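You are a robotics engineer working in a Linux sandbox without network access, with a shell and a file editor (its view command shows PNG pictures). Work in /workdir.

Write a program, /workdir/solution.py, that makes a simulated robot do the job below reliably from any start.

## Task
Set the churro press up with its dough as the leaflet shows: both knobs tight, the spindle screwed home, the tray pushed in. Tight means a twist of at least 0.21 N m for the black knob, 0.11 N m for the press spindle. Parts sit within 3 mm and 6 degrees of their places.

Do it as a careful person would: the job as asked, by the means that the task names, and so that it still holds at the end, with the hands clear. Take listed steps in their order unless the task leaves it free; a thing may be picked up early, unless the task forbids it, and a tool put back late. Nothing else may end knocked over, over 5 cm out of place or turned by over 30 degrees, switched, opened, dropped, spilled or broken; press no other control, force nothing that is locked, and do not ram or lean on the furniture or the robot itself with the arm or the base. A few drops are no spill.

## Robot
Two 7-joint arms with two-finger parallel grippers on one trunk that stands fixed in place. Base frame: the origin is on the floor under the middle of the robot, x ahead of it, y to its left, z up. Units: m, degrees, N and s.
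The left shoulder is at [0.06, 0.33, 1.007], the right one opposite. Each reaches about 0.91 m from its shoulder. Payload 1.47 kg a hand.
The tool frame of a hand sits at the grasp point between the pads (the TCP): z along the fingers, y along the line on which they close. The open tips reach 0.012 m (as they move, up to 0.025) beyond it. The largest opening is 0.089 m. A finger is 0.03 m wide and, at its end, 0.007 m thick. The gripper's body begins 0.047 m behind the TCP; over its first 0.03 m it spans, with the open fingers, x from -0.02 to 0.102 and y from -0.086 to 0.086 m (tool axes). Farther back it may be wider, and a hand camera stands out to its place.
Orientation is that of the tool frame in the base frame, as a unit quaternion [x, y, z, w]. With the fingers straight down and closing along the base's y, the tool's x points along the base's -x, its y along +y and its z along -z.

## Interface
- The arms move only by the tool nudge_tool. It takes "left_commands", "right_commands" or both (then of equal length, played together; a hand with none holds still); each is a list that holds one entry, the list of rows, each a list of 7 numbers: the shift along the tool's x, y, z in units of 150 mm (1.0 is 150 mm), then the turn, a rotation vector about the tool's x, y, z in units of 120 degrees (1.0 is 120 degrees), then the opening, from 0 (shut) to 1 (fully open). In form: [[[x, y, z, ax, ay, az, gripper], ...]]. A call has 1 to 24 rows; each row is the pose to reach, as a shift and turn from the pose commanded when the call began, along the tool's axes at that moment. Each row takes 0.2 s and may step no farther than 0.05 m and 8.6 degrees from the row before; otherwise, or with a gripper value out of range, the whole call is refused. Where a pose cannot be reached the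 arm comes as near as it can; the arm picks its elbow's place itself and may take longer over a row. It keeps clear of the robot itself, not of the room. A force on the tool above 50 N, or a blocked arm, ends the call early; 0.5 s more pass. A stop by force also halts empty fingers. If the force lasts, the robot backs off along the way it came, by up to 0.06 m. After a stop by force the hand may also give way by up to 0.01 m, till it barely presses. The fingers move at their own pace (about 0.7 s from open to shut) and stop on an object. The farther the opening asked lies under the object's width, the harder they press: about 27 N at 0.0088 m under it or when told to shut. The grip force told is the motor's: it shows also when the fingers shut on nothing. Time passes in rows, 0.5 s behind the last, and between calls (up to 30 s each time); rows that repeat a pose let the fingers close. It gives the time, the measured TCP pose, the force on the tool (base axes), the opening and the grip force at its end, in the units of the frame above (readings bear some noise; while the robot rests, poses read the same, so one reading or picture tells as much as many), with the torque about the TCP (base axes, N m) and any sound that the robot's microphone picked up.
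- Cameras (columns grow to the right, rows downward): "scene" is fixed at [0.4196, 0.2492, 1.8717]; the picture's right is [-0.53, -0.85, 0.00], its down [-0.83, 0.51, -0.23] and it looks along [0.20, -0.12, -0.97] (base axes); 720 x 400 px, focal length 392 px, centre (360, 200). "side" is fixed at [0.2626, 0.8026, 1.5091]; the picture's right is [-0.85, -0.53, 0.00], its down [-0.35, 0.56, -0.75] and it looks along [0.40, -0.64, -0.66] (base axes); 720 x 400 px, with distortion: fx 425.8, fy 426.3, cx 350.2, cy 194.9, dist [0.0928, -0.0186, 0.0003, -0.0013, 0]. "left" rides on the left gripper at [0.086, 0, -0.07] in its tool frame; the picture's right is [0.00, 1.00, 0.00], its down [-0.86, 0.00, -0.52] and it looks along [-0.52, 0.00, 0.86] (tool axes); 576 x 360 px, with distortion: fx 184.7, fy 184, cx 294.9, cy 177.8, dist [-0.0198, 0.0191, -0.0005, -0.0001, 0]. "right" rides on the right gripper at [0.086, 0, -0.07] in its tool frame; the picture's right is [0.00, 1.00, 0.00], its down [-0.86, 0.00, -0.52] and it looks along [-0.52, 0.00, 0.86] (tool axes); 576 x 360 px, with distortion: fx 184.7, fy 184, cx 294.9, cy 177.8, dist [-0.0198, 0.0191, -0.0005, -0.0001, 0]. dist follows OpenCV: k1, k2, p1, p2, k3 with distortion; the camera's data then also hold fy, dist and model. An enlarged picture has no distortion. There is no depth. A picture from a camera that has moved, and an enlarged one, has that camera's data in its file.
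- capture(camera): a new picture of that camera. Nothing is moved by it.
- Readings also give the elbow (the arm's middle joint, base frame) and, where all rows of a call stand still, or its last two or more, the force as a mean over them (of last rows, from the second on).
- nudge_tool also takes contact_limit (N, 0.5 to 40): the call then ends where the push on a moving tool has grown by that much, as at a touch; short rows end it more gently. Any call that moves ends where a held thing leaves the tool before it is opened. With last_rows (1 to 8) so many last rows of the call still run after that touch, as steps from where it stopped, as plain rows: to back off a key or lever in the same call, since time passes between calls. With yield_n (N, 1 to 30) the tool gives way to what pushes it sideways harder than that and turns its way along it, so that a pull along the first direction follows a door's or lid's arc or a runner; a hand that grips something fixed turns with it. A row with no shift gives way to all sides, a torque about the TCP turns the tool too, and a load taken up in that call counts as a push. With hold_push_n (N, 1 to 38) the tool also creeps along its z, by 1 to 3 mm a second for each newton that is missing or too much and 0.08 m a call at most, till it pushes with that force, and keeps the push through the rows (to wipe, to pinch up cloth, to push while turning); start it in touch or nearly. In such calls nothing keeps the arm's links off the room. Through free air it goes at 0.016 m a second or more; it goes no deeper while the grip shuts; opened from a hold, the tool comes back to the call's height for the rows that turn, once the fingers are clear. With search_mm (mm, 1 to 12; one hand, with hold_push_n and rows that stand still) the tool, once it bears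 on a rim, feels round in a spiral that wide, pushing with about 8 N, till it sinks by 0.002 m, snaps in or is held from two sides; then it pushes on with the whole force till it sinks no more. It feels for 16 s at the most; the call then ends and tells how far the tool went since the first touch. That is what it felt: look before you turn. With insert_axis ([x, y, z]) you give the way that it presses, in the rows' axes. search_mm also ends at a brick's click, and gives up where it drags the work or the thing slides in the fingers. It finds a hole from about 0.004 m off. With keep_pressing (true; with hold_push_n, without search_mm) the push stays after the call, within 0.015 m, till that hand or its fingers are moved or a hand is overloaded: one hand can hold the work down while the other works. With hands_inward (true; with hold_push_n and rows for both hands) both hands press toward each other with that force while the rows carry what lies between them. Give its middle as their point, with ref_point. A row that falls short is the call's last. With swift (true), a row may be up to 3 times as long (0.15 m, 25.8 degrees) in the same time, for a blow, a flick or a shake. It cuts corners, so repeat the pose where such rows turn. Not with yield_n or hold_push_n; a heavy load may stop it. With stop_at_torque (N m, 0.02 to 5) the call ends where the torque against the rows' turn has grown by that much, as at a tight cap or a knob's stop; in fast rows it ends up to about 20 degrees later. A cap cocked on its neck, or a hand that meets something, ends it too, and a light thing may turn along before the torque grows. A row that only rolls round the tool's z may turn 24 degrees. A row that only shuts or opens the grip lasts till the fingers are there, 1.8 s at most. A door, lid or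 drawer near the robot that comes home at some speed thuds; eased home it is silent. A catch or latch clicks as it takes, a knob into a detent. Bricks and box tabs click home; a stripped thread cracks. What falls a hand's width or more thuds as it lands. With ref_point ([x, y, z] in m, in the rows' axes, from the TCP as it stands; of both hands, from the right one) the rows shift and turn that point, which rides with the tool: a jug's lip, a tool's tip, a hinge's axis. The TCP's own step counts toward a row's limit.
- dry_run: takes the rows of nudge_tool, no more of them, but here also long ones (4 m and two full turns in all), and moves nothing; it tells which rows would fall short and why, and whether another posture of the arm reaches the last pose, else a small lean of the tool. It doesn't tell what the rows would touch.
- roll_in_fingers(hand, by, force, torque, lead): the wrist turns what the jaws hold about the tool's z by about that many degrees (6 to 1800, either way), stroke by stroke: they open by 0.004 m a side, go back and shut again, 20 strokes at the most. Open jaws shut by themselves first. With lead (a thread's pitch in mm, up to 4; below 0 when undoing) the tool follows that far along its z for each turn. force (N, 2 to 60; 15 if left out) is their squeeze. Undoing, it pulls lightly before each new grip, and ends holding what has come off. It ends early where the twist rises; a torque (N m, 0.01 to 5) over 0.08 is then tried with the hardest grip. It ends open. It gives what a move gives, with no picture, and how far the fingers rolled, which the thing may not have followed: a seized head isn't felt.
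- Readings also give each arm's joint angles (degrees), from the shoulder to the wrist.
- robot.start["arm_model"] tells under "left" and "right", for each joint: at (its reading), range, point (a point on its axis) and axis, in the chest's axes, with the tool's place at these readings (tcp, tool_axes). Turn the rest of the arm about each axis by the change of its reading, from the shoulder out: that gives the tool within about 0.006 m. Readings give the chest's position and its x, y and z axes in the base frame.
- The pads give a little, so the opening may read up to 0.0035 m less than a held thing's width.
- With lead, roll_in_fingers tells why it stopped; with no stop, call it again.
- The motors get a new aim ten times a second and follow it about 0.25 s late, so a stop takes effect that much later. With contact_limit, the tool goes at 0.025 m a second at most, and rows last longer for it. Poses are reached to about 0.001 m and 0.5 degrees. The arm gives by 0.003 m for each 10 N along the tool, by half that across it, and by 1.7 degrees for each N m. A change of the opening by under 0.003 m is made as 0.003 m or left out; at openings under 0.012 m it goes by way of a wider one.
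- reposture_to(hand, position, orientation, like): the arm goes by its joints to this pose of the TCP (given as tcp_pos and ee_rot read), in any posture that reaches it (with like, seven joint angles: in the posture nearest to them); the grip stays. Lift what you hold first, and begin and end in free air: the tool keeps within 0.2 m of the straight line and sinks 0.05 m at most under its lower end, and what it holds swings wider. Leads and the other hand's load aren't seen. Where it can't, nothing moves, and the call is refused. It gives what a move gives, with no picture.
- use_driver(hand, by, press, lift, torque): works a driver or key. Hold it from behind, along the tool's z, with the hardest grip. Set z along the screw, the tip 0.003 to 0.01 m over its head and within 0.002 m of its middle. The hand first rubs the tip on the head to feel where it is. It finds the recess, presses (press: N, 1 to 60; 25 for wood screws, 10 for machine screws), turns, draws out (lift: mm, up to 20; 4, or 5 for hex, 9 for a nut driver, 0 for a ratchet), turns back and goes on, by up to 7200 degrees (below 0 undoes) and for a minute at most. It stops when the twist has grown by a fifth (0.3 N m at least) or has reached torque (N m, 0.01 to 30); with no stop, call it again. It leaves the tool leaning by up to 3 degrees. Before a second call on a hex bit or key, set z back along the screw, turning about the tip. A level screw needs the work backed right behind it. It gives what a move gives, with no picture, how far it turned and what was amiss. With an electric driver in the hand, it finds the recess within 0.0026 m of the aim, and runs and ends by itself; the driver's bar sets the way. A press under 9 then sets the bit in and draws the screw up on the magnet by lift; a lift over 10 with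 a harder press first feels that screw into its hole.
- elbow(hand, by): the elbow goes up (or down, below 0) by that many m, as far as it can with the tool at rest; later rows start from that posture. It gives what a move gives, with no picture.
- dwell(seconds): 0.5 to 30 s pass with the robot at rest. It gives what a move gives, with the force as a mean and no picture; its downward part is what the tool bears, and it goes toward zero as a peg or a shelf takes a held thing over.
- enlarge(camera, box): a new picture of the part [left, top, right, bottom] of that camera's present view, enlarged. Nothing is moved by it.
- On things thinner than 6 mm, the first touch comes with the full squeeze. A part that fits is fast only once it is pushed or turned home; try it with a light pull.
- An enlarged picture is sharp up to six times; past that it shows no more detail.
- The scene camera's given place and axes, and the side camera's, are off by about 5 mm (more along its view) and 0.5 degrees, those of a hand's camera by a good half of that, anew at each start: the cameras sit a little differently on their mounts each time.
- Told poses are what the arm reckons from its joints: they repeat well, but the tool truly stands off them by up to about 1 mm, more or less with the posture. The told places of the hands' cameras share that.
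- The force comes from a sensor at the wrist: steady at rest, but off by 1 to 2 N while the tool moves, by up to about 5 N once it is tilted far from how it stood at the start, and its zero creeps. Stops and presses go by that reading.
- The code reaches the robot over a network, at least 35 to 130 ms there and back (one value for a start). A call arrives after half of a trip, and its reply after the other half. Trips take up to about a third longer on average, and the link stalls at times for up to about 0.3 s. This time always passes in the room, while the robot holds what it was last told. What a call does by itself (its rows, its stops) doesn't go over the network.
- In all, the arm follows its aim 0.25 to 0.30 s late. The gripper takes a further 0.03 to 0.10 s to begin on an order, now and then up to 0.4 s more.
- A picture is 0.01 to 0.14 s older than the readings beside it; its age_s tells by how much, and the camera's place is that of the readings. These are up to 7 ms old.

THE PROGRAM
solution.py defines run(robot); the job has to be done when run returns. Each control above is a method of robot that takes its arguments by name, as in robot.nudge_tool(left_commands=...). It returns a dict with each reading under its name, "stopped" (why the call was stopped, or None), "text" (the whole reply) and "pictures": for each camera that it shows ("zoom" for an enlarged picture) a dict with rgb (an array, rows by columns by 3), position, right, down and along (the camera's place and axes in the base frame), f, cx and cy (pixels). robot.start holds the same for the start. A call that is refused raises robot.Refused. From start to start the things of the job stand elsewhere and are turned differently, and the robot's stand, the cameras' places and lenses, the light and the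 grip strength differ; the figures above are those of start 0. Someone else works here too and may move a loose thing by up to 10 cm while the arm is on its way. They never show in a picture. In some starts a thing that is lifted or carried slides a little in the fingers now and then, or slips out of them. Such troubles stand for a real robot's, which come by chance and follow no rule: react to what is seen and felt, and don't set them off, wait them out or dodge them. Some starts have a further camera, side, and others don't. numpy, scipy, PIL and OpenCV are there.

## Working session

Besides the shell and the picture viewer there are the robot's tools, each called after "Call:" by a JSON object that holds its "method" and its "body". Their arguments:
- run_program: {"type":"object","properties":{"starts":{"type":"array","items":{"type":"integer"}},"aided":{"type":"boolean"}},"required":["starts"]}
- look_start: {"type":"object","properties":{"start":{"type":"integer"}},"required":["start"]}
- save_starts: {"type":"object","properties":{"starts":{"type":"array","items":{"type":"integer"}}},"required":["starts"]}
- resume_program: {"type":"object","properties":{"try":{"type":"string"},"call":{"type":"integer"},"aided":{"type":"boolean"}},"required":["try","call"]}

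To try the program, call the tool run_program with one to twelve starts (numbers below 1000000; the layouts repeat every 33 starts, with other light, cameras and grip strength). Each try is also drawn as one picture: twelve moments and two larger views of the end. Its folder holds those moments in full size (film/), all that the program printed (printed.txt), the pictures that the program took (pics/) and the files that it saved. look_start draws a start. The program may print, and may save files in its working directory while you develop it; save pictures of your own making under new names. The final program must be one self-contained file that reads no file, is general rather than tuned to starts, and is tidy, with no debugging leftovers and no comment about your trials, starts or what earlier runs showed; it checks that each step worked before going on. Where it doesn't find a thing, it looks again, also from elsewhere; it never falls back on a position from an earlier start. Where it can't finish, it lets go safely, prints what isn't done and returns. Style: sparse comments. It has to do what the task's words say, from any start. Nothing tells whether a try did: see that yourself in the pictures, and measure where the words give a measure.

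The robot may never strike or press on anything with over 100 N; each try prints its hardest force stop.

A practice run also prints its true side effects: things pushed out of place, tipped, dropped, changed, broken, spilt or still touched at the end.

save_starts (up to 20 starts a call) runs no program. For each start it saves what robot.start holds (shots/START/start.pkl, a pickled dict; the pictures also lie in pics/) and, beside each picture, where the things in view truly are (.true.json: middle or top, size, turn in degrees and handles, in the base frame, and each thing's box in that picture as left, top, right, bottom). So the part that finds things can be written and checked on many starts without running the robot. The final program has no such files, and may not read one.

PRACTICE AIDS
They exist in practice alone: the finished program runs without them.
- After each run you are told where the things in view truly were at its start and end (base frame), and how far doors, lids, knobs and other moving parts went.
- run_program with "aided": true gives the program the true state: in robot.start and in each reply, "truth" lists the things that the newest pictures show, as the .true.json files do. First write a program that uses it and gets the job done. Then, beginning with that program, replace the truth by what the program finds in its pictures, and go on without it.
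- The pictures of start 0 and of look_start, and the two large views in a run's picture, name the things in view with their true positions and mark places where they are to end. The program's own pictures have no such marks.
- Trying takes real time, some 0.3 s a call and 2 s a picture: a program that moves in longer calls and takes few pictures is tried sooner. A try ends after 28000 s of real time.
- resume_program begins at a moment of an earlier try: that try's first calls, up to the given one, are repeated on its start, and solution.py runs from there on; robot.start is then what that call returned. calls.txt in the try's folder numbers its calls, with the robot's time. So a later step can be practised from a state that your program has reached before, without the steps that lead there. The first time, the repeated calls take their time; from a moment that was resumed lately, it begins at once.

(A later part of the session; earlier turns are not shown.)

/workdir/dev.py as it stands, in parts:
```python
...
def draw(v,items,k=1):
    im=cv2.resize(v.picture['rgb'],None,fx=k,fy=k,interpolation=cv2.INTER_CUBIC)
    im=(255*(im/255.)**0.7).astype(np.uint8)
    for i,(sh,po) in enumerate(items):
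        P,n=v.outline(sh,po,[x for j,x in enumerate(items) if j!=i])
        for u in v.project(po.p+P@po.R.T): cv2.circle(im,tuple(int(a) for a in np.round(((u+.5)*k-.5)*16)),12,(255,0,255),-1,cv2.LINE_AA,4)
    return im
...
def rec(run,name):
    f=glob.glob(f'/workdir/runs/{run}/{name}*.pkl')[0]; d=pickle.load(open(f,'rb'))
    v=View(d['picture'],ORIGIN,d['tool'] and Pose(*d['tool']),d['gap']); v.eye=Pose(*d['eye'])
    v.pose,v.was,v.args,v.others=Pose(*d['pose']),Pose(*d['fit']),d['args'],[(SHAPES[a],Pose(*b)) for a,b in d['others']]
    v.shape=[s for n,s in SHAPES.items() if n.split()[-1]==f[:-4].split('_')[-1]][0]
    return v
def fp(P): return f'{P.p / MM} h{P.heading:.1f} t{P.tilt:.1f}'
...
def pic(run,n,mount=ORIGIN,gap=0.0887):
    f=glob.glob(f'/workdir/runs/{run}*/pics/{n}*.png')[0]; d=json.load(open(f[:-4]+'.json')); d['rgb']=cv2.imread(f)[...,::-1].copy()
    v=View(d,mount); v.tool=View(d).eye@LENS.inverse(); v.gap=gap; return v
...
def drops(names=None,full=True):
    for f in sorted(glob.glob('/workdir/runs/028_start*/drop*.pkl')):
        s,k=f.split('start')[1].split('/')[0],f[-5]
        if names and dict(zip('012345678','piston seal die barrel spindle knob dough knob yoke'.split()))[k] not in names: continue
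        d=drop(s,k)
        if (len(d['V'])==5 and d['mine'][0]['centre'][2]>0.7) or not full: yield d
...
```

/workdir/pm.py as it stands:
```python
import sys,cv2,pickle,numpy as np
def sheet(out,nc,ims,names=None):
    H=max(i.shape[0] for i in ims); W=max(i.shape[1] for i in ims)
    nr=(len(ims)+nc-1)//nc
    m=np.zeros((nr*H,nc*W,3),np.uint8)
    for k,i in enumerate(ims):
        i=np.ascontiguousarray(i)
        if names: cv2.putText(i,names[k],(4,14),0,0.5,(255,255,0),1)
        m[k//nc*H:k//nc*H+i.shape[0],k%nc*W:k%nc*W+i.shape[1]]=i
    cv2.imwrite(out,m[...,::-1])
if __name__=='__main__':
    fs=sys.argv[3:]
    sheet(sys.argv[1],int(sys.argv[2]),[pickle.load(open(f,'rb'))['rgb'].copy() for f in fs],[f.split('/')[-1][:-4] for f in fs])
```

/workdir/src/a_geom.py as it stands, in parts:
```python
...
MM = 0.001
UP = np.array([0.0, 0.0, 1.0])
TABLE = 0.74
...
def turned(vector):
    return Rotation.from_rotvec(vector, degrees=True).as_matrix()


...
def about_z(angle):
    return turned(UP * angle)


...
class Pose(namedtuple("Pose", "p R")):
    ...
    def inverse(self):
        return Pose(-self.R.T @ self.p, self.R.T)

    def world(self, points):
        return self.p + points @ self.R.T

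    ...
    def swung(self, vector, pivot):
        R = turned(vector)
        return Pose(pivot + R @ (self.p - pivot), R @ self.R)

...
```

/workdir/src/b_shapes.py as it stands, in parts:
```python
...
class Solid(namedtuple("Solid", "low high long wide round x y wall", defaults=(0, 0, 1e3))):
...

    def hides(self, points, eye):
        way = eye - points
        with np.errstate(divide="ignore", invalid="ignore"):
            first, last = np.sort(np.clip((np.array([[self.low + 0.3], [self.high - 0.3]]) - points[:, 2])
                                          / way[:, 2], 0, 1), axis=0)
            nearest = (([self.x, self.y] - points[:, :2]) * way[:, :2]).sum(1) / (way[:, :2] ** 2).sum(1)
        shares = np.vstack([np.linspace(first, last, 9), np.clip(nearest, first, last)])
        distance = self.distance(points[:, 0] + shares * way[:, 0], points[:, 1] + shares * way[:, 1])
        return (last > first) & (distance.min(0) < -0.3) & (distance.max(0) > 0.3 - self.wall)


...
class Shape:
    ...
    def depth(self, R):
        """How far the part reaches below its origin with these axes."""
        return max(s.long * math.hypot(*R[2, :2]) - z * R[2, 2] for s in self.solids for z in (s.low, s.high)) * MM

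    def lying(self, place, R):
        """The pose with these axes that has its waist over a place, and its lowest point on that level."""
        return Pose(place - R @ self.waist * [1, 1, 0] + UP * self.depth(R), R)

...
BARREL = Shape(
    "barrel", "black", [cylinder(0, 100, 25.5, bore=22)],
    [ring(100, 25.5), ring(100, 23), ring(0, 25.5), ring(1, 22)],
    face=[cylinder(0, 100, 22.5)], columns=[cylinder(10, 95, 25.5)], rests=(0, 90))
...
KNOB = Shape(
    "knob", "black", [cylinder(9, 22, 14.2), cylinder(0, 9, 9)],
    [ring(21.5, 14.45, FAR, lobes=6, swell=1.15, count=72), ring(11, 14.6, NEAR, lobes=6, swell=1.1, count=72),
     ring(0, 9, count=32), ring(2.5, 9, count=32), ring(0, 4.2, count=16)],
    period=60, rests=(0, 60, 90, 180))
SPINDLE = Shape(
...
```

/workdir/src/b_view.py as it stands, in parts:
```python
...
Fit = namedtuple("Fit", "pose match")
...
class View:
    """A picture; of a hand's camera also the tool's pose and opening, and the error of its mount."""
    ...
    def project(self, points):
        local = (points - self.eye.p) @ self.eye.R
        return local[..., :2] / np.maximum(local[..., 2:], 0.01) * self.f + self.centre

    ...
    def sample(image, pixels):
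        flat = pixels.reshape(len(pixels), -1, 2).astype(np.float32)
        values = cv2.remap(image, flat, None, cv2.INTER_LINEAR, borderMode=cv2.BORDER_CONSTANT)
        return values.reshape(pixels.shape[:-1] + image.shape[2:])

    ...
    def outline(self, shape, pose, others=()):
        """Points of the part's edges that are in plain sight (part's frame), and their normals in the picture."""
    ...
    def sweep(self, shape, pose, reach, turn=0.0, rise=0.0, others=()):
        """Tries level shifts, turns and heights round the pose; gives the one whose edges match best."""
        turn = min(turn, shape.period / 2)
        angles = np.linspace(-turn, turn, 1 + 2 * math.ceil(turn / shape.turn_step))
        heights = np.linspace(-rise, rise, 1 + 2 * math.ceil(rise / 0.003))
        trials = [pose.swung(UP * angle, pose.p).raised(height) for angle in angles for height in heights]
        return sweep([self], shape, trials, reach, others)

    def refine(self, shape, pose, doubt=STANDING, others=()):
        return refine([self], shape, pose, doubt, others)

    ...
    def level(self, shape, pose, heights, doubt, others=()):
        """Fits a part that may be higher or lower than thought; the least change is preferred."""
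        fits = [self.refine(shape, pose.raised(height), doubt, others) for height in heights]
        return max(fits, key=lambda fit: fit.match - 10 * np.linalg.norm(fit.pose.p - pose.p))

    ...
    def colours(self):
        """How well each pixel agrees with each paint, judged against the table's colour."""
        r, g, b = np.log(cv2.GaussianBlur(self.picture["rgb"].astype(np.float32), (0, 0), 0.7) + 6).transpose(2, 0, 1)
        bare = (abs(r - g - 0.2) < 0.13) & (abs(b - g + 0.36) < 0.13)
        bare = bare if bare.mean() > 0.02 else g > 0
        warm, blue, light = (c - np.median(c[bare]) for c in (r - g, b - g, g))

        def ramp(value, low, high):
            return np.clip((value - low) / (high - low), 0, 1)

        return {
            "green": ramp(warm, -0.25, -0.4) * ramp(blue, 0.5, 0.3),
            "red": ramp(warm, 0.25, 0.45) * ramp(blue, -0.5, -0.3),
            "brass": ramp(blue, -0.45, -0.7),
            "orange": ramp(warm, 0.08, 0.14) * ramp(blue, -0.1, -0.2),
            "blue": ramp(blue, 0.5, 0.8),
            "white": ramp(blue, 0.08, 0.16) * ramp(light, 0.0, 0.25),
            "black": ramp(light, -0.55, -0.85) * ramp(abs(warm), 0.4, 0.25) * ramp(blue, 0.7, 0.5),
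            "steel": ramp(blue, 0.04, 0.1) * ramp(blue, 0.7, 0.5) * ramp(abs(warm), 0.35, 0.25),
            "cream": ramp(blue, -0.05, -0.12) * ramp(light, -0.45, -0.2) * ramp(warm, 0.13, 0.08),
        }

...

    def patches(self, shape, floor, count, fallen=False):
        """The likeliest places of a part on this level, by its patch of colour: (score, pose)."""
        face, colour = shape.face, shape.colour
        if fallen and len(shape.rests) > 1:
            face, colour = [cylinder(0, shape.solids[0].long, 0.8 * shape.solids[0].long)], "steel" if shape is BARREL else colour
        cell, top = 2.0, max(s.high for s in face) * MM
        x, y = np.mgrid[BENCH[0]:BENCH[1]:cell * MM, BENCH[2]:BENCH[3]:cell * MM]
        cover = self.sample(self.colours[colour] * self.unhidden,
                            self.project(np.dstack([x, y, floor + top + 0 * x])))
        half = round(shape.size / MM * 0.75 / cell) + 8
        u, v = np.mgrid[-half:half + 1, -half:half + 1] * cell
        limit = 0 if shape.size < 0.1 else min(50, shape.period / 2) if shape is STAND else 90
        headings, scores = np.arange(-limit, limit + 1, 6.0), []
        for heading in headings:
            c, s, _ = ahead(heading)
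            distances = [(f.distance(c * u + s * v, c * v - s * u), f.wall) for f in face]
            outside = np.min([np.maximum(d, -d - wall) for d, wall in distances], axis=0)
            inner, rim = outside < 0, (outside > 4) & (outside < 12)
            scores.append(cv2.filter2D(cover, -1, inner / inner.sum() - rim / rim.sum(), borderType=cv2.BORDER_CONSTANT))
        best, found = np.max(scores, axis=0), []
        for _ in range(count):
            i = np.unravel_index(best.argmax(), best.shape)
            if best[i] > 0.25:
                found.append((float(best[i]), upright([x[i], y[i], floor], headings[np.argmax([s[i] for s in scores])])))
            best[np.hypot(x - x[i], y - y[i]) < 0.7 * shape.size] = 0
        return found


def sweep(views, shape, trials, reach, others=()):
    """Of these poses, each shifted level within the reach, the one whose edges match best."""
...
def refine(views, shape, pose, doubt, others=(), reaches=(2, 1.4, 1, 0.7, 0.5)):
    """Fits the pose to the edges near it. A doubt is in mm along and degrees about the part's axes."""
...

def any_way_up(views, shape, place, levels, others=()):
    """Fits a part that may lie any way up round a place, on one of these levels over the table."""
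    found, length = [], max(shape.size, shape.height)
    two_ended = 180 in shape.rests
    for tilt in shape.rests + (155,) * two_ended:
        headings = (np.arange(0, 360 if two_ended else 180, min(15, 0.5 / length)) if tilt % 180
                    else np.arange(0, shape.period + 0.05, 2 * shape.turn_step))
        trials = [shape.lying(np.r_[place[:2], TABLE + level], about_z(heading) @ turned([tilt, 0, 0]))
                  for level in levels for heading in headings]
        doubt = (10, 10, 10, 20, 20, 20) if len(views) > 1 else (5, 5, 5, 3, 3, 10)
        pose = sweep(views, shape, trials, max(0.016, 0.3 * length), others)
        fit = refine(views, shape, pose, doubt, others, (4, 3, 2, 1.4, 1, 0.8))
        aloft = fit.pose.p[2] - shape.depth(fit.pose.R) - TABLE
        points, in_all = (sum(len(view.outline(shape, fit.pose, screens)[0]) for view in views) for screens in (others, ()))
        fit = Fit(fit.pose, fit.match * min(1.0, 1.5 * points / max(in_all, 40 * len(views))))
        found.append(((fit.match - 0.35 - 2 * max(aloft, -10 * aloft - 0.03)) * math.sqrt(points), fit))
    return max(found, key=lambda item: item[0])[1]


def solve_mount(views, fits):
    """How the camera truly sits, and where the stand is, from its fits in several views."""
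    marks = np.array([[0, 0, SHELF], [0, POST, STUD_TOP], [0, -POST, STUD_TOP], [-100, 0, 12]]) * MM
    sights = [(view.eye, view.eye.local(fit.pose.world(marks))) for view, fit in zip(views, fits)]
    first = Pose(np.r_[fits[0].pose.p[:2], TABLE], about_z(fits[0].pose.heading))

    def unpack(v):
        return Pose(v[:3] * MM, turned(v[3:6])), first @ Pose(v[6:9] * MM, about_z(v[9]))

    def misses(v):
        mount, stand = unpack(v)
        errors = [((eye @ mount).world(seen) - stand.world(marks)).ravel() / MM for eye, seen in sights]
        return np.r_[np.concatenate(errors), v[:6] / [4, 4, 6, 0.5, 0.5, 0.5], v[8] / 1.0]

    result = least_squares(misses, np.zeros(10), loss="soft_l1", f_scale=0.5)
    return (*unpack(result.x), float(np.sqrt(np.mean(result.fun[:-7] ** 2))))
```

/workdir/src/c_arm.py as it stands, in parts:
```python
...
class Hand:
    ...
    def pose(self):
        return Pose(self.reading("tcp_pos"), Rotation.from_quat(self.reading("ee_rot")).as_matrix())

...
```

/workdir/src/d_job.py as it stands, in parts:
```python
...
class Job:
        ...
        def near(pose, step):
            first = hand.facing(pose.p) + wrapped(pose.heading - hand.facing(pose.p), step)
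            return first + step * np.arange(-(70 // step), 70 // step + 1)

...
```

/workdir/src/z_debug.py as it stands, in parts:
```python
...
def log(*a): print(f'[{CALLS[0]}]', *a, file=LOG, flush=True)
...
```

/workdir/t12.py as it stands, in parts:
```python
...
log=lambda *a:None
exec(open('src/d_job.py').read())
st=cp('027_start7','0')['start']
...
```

```bash
cd /workdir && cat t10.py; cp -r src src_029 && python3 - <<'E'
import re
def sub(f,a,b,n=1):
    s=open(f).read(); assert s.count(a)>=1,(f,a); assert n!=1 or s.count(a)==1,(f,a,s.count(a)); open(f,'w').write(s.replace(a,b))
B,V,A,J='src/b_shapes.py','src/b_view.py','src/c_arm.py','src/d_job.py'
sub(B,"rests=(0, 60, 90, 180)","rests=(0, 56, 90, 180)")
sub(B,'''    def hides(self, points, eye):
        return np.any([s''','''    def settled(self, pose):
        """The pose at the nearest tilt at which the part rests, if that is near."""
        error, axis = min((rest - pose.tilt for rest in self.rests), key=abs), np.cross(UP, pose.R[:, 2])
        return pose.swung(axis / (np.linalg.norm(axis) + 1e-9) * error * (abs(error) < 13), pose.world(self.waist))

    def hides(self, points, eye):
        return np.any([s''')
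sub(V,'''        return {
            "green"''','''        return {
            "table": ramp(abs(warm), 0.14, 0.08) * ramp(abs(blue), 0.14, 0.08) * self.unhidden,
            "green"''')
sub(V,'''    def patches(self''','''    def painted(self, colour, middle, radius):
        """How much of a colour shows round a point, on its level."""
        spots = middle + np.mgrid[-2:3, -2:3, 0:1].reshape(3, -1).T * radius / 2
        return self.sample(self.colours[colour], self.project(spots)).mean()

    def patches(self''')
E
cat > t14.py <<'E'
from dev import *
from multiprocessing import Pool
def one(d):
    sh=d['shape']; t=d['mine'][0]; P=np.array(t['centre'])
    f=any_way_up(d['V'][2:],sh,P+[.004,-.004,0],[0,.005,.013,.03],d['others'])
    w=f.pose.world(sh.waist); r=0.5*sh.solids[0].long*MM
    cols=[sh.colour]+(['steel'] if sh is BARREL else [])
    return f"{d['id']:5} {sh.name:7} true {t['tilt']:3} fit {f.pose.tilt:5.1f} {sh.settled(f.pose).tilt:5.1f} m {f.match:.2f} "+' | '.join(' '.join('%.2f'%v.painted(c,w,r) for v in d['V'][2:]) for c in cols)
D=[d for d in drops(['knob','barrel','dough','piston','spindle','die'])]
def g(i): return one(D[i])
with Pool(8) as p: print('\n'.join(sorted(p.map(g,range(len(D))),key=lambda l:l[6:])))
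E
nproc; OMP_NUM_THREADS=1 timeout 550 python3 t14.py | cut -c1-90 | paste - - | cut -c1-170
```

```text
from dev import *
import time,multiprocessing as mp
def one(key):
    d=drop(*key); t=d['mine'][0]; c=np.array(t['centre']); sh=d['shape']; V=[d['V'][i] for i in (2,3,4)]
    c2=c+([0,.04,0] if d['id']=='49.4' else 0); f=any_way_up(V,sh,c2+[.005,-.004,0],(0,.005,.013,.03),d['others'])
    m=f.pose.at(z=sh.height/2).p; e=(m-c)/MM
    bad=np.linalg.norm(e)>3.6 or min(abs(f.pose.tilt-t['tilt']),abs(f.pose.tilt-180+t['tilt']) if sh in(BARREL,DOUGH) else 99)>6
    ims=[]
    for v in V:
        u=v.project(c[None])[0]; R=max(sh.height,sh.size)*.7/MM*v.scale(c[None]); k=110/R
        im=cv2.warpAffine((255*(v.picture['rgb']/255.)**0.7).astype(np.uint8),np.array([[k,0,110-u[0]*k],[0,k,110-u[1]*k]]),(220,220),flags=cv2.INTER_CUBIC)
        P,n=v.outline(sh,f.pose,d['others'])
        for q in (v.project(f.pose.world(P))-u)*k+110: cv2.circle(im,tuple(int(a) for a in np.round(q*16)),12,(255,0,255),-1,cv2.LINE_AA,4)
        ims.append(im)
    return f"{d['id']} {sh.name} {t['tilt']}>{f.pose.tilt:.0f} m{f.match:.2f} e{np.linalg.norm(e):.1f}",bad,ims
if __name__=='__main__':
    keys=[tuple(d['id'].split('.')) for d in drops(sys.argv[1:] or None) if d['mine'][0]['tilt']>10 or d['name'] not in ('yoke',) and d['id'][:2] in('35','42','52')]
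    cv2.setNumThreads(1)
    R=mp.Pool(2).map(one,keys,1)
    print(' | '.join(t+' BAD'*int(b) for t,b,_ in R))
    ims=[i for t,b,I in R if b for i in I]; names=[t for t,b,I in R if b for i in I]
    if ims: sheet('/tmp/m.png',6,ims[:24],names[:24])
2
35.3  barrel  true   0 fit   1.0   0.0 m 0.74 0.39 0.24 0.00 | 0.09 0.12 0.00	52.3  barrel  true  90 fit  88.4  90.0 m 0.74 0.00 0.00 0.00 | 0.99 0.89 1.00
33.3  barrel  true  90 fit  88.9  90.0 m 0.77 0.00 0.00 0.00 | 1.00 0.89 0.94	42.3  barrel  true  90 fit  89.4  90.0 m 0.83 0.00 0.00 0.00 | 0.99 0.87 1.00
44.3  barrel  true  90 fit  89.6  90.0 m 0.89 0.01 0.00 0.00 | 1.00 0.99 0.98	39.3  barrel  true  90 fit  89.7  90.0 m 0.84 0.00 0.10 0.06 | 1.00 0.92 0.91
37.3  barrel  true  90 fit  90.1  90.0 m 0.88 0.00 0.01 0.04 | 1.00 0.98 0.97	39.2  die     true   0 fit   0.1   0.0 m 0.91 0.96 0.89 0.89
42.2  die     true   0 fit   0.2   0.0 m 0.88 0.88 0.89 0.86	49.2  die     true   0 fit   0.2   0.0 m 0.94 0.95 0.86 0.87
37.2  die     true   0 fit   0.3   0.0 m 0.86 0.89 0.87 0.85	35.2  die     true   0 fit   0.4   0.0 m 0.67 0.85 0.83 0.84
44.2  die     true   0 fit   0.6   0.0 m 0.95 0.84 0.84 0.85	33.2  die     true   0 fit   1.7   0.0 m 0.70 0.85 0.85 0.88
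39.6  dough   true   0 fit   0.4   0.0 m 0.93 0.88 0.87 0.82	33.6  dough   true  90 fit  90.1  90.0 m 0.79 0.79 0.83 0.70
44.6  dough   true  90 fit  90.4  90.0 m 0.79 0.95 1.00 0.94	37.6  dough   true  98 fit  98.5  90.0 m 0.87 0.99 0.99 0.98
35.6  dough   true 180 fit   0.1   0.0 m 0.91 0.87 0.97 0.96	42.6  dough   true 180 fit   0.1   0.0 m 0.92 0.86 0.94 0.99
52.5  knob    true   0 fit   1.6   0.0 m 0.79 1.00 1.00 1.00	42.5  knob    true  60 fit  56.1  56.0 m 0.79 1.00 1.00 1.00
44.7  knob    true  90 fit  90.1  90.0 m 0.69 0.93 0.91 0.89	49.5  knob    true  90 fit  91.2  90.0 m 0.68 0.96 0.93 0.92
37.7  knob    true  90 fit  92.0  90.0 m 0.73 0.85 0.96 0.88	35.7  knob    true  90 fit  92.4  90.0 m 0.73 1.00 0.92 0.92
39.5  knob    true  90 fit  92.6  90.0 m 0.65 0.92 0.92 0.92	33.5  knob    true 153 fit 155.3 155.3 m 0.70 0.04 0.67 0.54
49.7  knob    true 172 fit 173.8 180.0 m 0.65 0.81 0.71 0.66	37.5  knob    true 180 fit 178.1 180.0 m 0.82 0.74 0.62 0.72
39.7  knob    true 180 fit 178.2 180.0 m 0.80 0.73 0.60 0.69	42.7  knob    true 180 fit 178.6 180.0 m 0.84 0.77 0.60 0.61
33.7  knob    true 180 fit 179.0 180.0 m 0.73 0.84 0.64 0.71	35.5  knob    true 180 fit 179.3 180.0 m 0.83 0.62 0.66 0.62
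44.5  knob    true 180 fit 179.4 180.0 m 0.72 0.72 0.72 0.64	45.0  piston  true   0 fit   1.0   0.0 m 0.78 0.98 0.72 0.81
49.0  piston  true   0 fit   1.5   0.0 m 0.74 0.83 0.66 0.78	52.0  piston  true   0 fit   2.0   0.0 m 0.69 0.86 0.58 0.68
42.0  piston  true   0 fit   2.3   0.0 m 0.71 0.82 0.66 0.83	44.0  piston  true   0 fit   2.5   0.0 m 0.71 0.89 0.59 0.72
35.0  piston  true   0 fit   4.0   0.0 m 0.59 0.83 0.60 0.82	39.0  piston  true 130 fit 131.0 130.0 m 0.72 1.00 0.85 0.91
37.0  piston  true 180 fit 176.3 180.0 m 0.83 1.00 1.00 1.00	35.4  spindle true   0 fit   3.4   0.0 m 0.55 1.00 1.00 1.00
44.4  spindle true   0 fit   4.2   0.0 m 0.74 1.00 1.00 1.00	42.4  spindle true   0 fit   4.7   0.0 m 0.76 1.00 1.00 1.00
37.4  spindle true   0 fit   6.0   0.0 m 0.64 1.00 1.00 1.00	52.4  spindle true   5 fit   2.7   0.0 m 0.61 1.00 1.00 1.00
39.4  spindle true   5 fit   2.7   0.0 m 0.70 1.00 1.00 1.00	49.4  spindle true  78 fit  89.5  90.0 m 0.62 0.31 0.40 0.16
```

```bash
cd /workdir && python3 - <<'E'
s=open('src/b_shapes.py').read(); i=s.index('    def settled'); j=s.index('    def hides(self, points, eye):\n        return np.any([s'); open('src/b_shapes.py','w').write(s[:i]+s[j:])
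E
cat > t15.py <<'E'
from dev import *
r=rec('029_start0',[l.split()[2] for l in open('runs/029_start0/log.txt') if 'FIT' in l and 'knob' in l][0]); mount=View(r.picture).eye.inverse()@r.eye
V=[pic('029_start0',n,mount,0.041) for n in ('181','183','185')]
for P in ([.539,-.389,.753],[.545,-.38,.753],[.535,-.395,.753]):
    f=any_way_up(V,KNOB,np.array(P),[0,.005,.013,.03]); print(fp(f.pose),f.match,[v.painted('black',f.pose.world(KNOB.waist),.007) for v in V])
W=[pic('029_start0',n,mount,0.041) for n in ('199','201')]
print([v.painted('black',np.array([.820,-.209,.758]),.007) for v in W])
import itertools
for t in (56,79):
  pose=KNOB.lying(np.array([.539,-.389,.74]),about_z(f.pose.heading)@turned([t,0,0])); pose=sweep(V,KNOB,[pose],.016); g=refine(V,KNOB,pose,(10,10,10,20,20,20),(),(4,3,2,1.4,1,.8)); print(t,fp(g.pose),g.match)
v=pic('029_start0','178',mount,0.041)
sheet('/tmp/m.png',4,[draw(v,[(KNOB,f.pose)],3)[300:800,620:1120] for v in V]+[cv2.resize(np.dstack([v.colours['table']*255]*3).astype(np.uint8),(500,500))],list('abcd'))
E
python3 t15.py
```

```text
[ 541.61 -398.68  749.92] h-129.1 t77.7 0.53156146179402 [np.float32(1.0), np.float32(1.0), np.float32(0.98180383)]
[ 541.71 -398.79  750.46] h-127.3 t78.7 0.5115511551155115 [np.float32(1.0), np.float32(1.0), np.float32(0.9803012)]
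[ 538.63 -388.35  740.13] h0.1 t12.6 0.5492957746478874 [np.float32(1.0), np.float32(1.0), np.float32(0.9823839)]
[np.float32(0.5838454), np.float32(0.4791268)]
56 [ 538.88 -372.59  746.21] h-14.6 t59.3 0.4904214559386973
79 [ 536.08 -371.71  751.4 ] h-0.2 t71.3 0.44039735099337746
```

View /tmp/m.png

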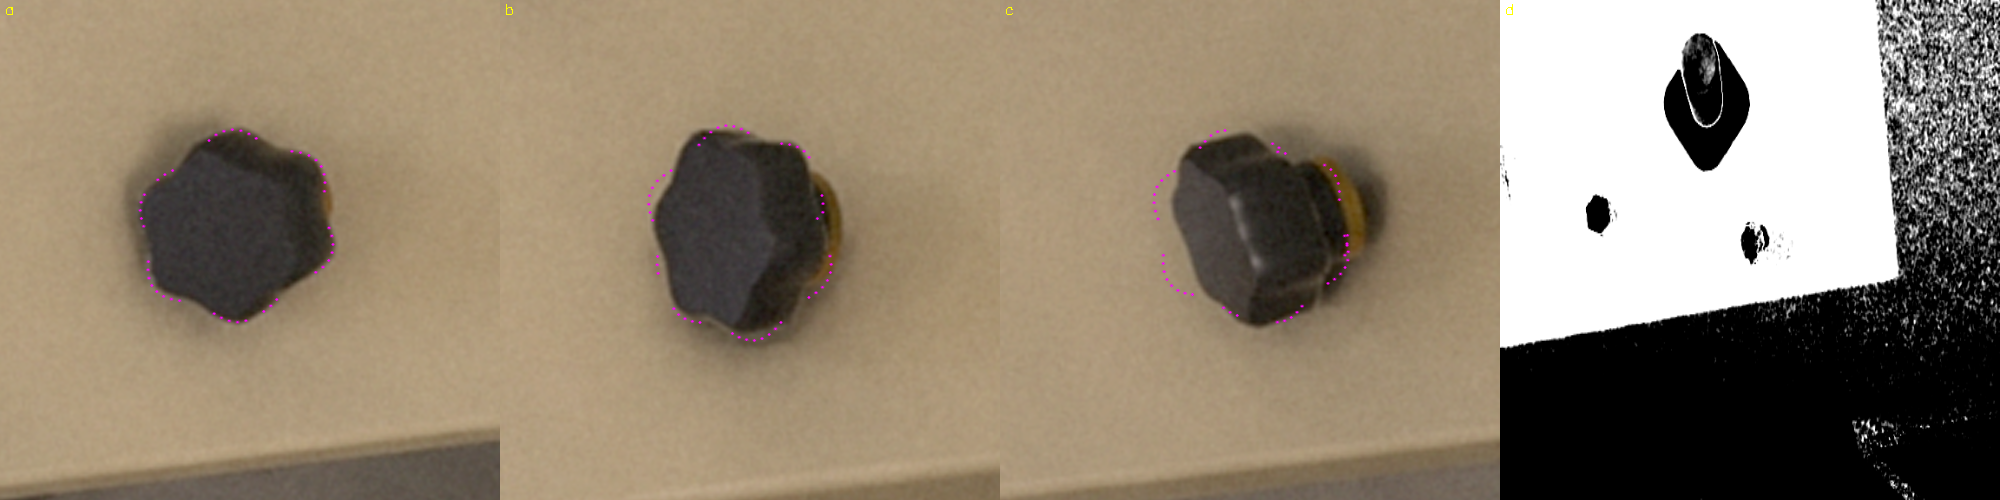

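```bash
cd /workdir && python3 - <<'E'
s=open('src/b_view.py').read(); i=s.index('def any_way_up'); j=s.index('def solve_mount')
s=s[:i]+'''def any_way_up(views, shape, place, levels, others=()):
    """Fits a part that may lie any way up round a place, on one of these levels over the table."""
    found, groups, length = [], [], max(shape.size, shape.height)
    two_ended, doubt = 180 in shape.rests, (10, 10, 10, 20, 20, 20) if len(views) > 1 else (5, 5, 5, 3, 3, 10)
    for tilt in shape.rests + (155,) * two_ended:
        if tilt % 180:
            headings = np.arange(0, 360 if two_ended else 180, min(15, 0.5 / length))
            groups += [(tilt, some) for some in np.array_split(headings, 2 * len(views))]
        else:
            groups.append((tilt, np.arange(0, shape.period + 0.05, 2 * shape.turn_step)))
    for tilt, headings in groups:
        trials = [shape.lying(np.r_[place[:2], TABLE + level], about_z(heading) @ turned([tilt, 0, 0]))
                  for level in levels for heading in headings]
        pose = sweep(views, shape, trials, max(0.016, 0.3 * length), others)
        fit = refine(views, shape, pose, doubt, others, (4, 3, 2, 1.4, 1, 0.8))
        aloft = fit.pose.p[2] - shape.depth(fit.pose.R) - TABLE
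        points, in_all = (sum(len(view.outline(shape, fit.pose, screens)[0]) for view in views)
                          for screens in (others, ()))
        fit = Fit(fit.pose, fit.match * min(1.0, 1.5 * points / max(in_all, 40 * len(views))))
        found.append(((fit.match - 0.35 - 2 * max(aloft, -10 * aloft - 0.03)) * math.sqrt(points), fit))
    return max(found, key=lambda item: item[0])[1]


'''+s[j:]
open('src/b_view.py','w').write(s)
E
time python3 t15.py | head -3; sed -i 's/ {sh.settled(f.pose).tilt:5.1f}//; s/Pool(8)/Pool(2)/' t14.py; sed -i "s/+' | '.join.*/+' e%.1f'%(np.linalg.norm(f.pose.at(z=sh.height\/2).p-P)\/MM)/" t14.py; OMP_NUM_THREADS=1 timeout 550 python3 t14.py | sed 's/  */ /g' | paste - - - - | cut -c1-200
```

```text
[ 541.02 -396.92  747.33] h172.9 t52.1 0.7453703703703703 [np.float32(1.0), np.float32(1.0), np.float32(0.98891944)]
[ 541.   -396.89  747.15] h173.3 t51.7 0.7242990654205608 [np.float32(1.0), np.float32(1.0), np.float32(0.9842164)]
[ 541.02 -396.83  746.84] h174.3 t50.7 0.6962616822429907 [np.float32(1.0), np.float32(1.0), np.float32(0.97522897)]
35.3 barrel true 0 fit 1.0 m 0.74 e2.9	52.3 barrel true 90 fit 88.4 m 0.74 e0.4	33.3 barrel true 90 fit 88.9 m 0.77 e1.4	42.3 barrel true 90 fit 89.4 m 0.83 e1.1
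44.3 barrel true 90 fit 89.6 m 0.89 e0.5	39.3 barrel true 90 fit 89.7 m 0.84 e1.3	37.3 barrel true 90 fit 90.1 m 0.88 e1.0	39.2 die true 0 fit 0.1 m 0.91 e1.8
42.2 die true 0 fit 0.2 m 0.88 e0.5	49.2 die true 0 fit 0.2 m 0.94 e0.5	37.2 die true 0 fit 0.3 m 0.86 e1.4	35.2 die true 0 fit 0.4 m 0.67 e2.4
44.2 die true 0 fit 0.6 m 0.95 e1.3	33.2 die true 0 fit 1.7 m 0.70 e1.1	39.6 dough true 0 fit 0.4 m 0.93 e0.7	33.6 dough true 90 fit 90.1 m 0.79 e2.0
44.6 dough true 90 fit 90.4 m 0.79 e2.1	37.6 dough true 98 fit 98.5 m 0.87 e0.9	35.6 dough true 180 fit 0.1 m 0.91 e1.8	42.6 dough true 180 fit 0.1 m 0.92 e1.7
52.5 knob true 0 fit 1.6 m 0.79 e0.7	42.5 knob true 60 fit 56.1 m 0.79 e1.9	44.7 knob true 90 fit 90.1 m 0.69 e1.2	49.5 knob true 90 fit 91.7 m 0.68 e1.7
37.7 knob true 90 fit 92.0 m 0.73 e1.2	35.7 knob true 90 fit 92.4 m 0.73 e2.0	39.5 knob true 90 fit 92.6 m 0.65 e0.9	33.5 knob true 153 fit 155.3 m 0.70 e1.0
49.7 knob true 172 fit 172.9 m 0.69 e2.4	37.5 knob true 180 fit 178.1 m 0.82 e1.4	39.7 knob true 180 fit 178.2 m 0.80 e1.7	42.7 knob true 180 fit 178.6 m 0.84 e1.6
33.7 knob true 180 fit 179.0 m 0.73 e2.4	35.5 knob true 180 fit 179.2 m 0.84 e2.3	44.5 knob true 180 fit 179.4 m 0.72 e2.2	45.0 piston true 0 fit 1.0 m 0.78 e2.0
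49.0 piston true 0 fit 1.5 m 0.74 e1.6	52.0 piston true 0 fit 2.0 m 0.69 e1.5	42.0 piston true 0 fit 2.3 m 0.71 e1.7	44.0 piston true 0 fit 2.5 m 0.71 e1.1
35.0 piston true 0 fit 4.0 m 0.59 e2.8	39.0 piston true 130 fit 131.0 m 0.73 e1.7	37.0 piston true 180 fit 176.3 m 0.83 e0.9	35.4 spindle true 0 fit 3.4 m 0.55 e2.0
44.4 spindle true 0 fit 4.2 m 0.74 e3.5	42.4 spindle true 0 fit 4.7 m 0.76 e4.6	37.4 spindle true 0 fit 6.0 m 0.64 e3.7	52.4 spindle true 5 fit 2.7 m 0.61 e4.4
39.4 spindle true 5 fit 2.7 m 0.70 e4.2	49.4 spindle true 78 fit 89.5 m 0.62 e65.1		
real	0m14.728s
user	0m14.556s
sys	0m0.356s
```

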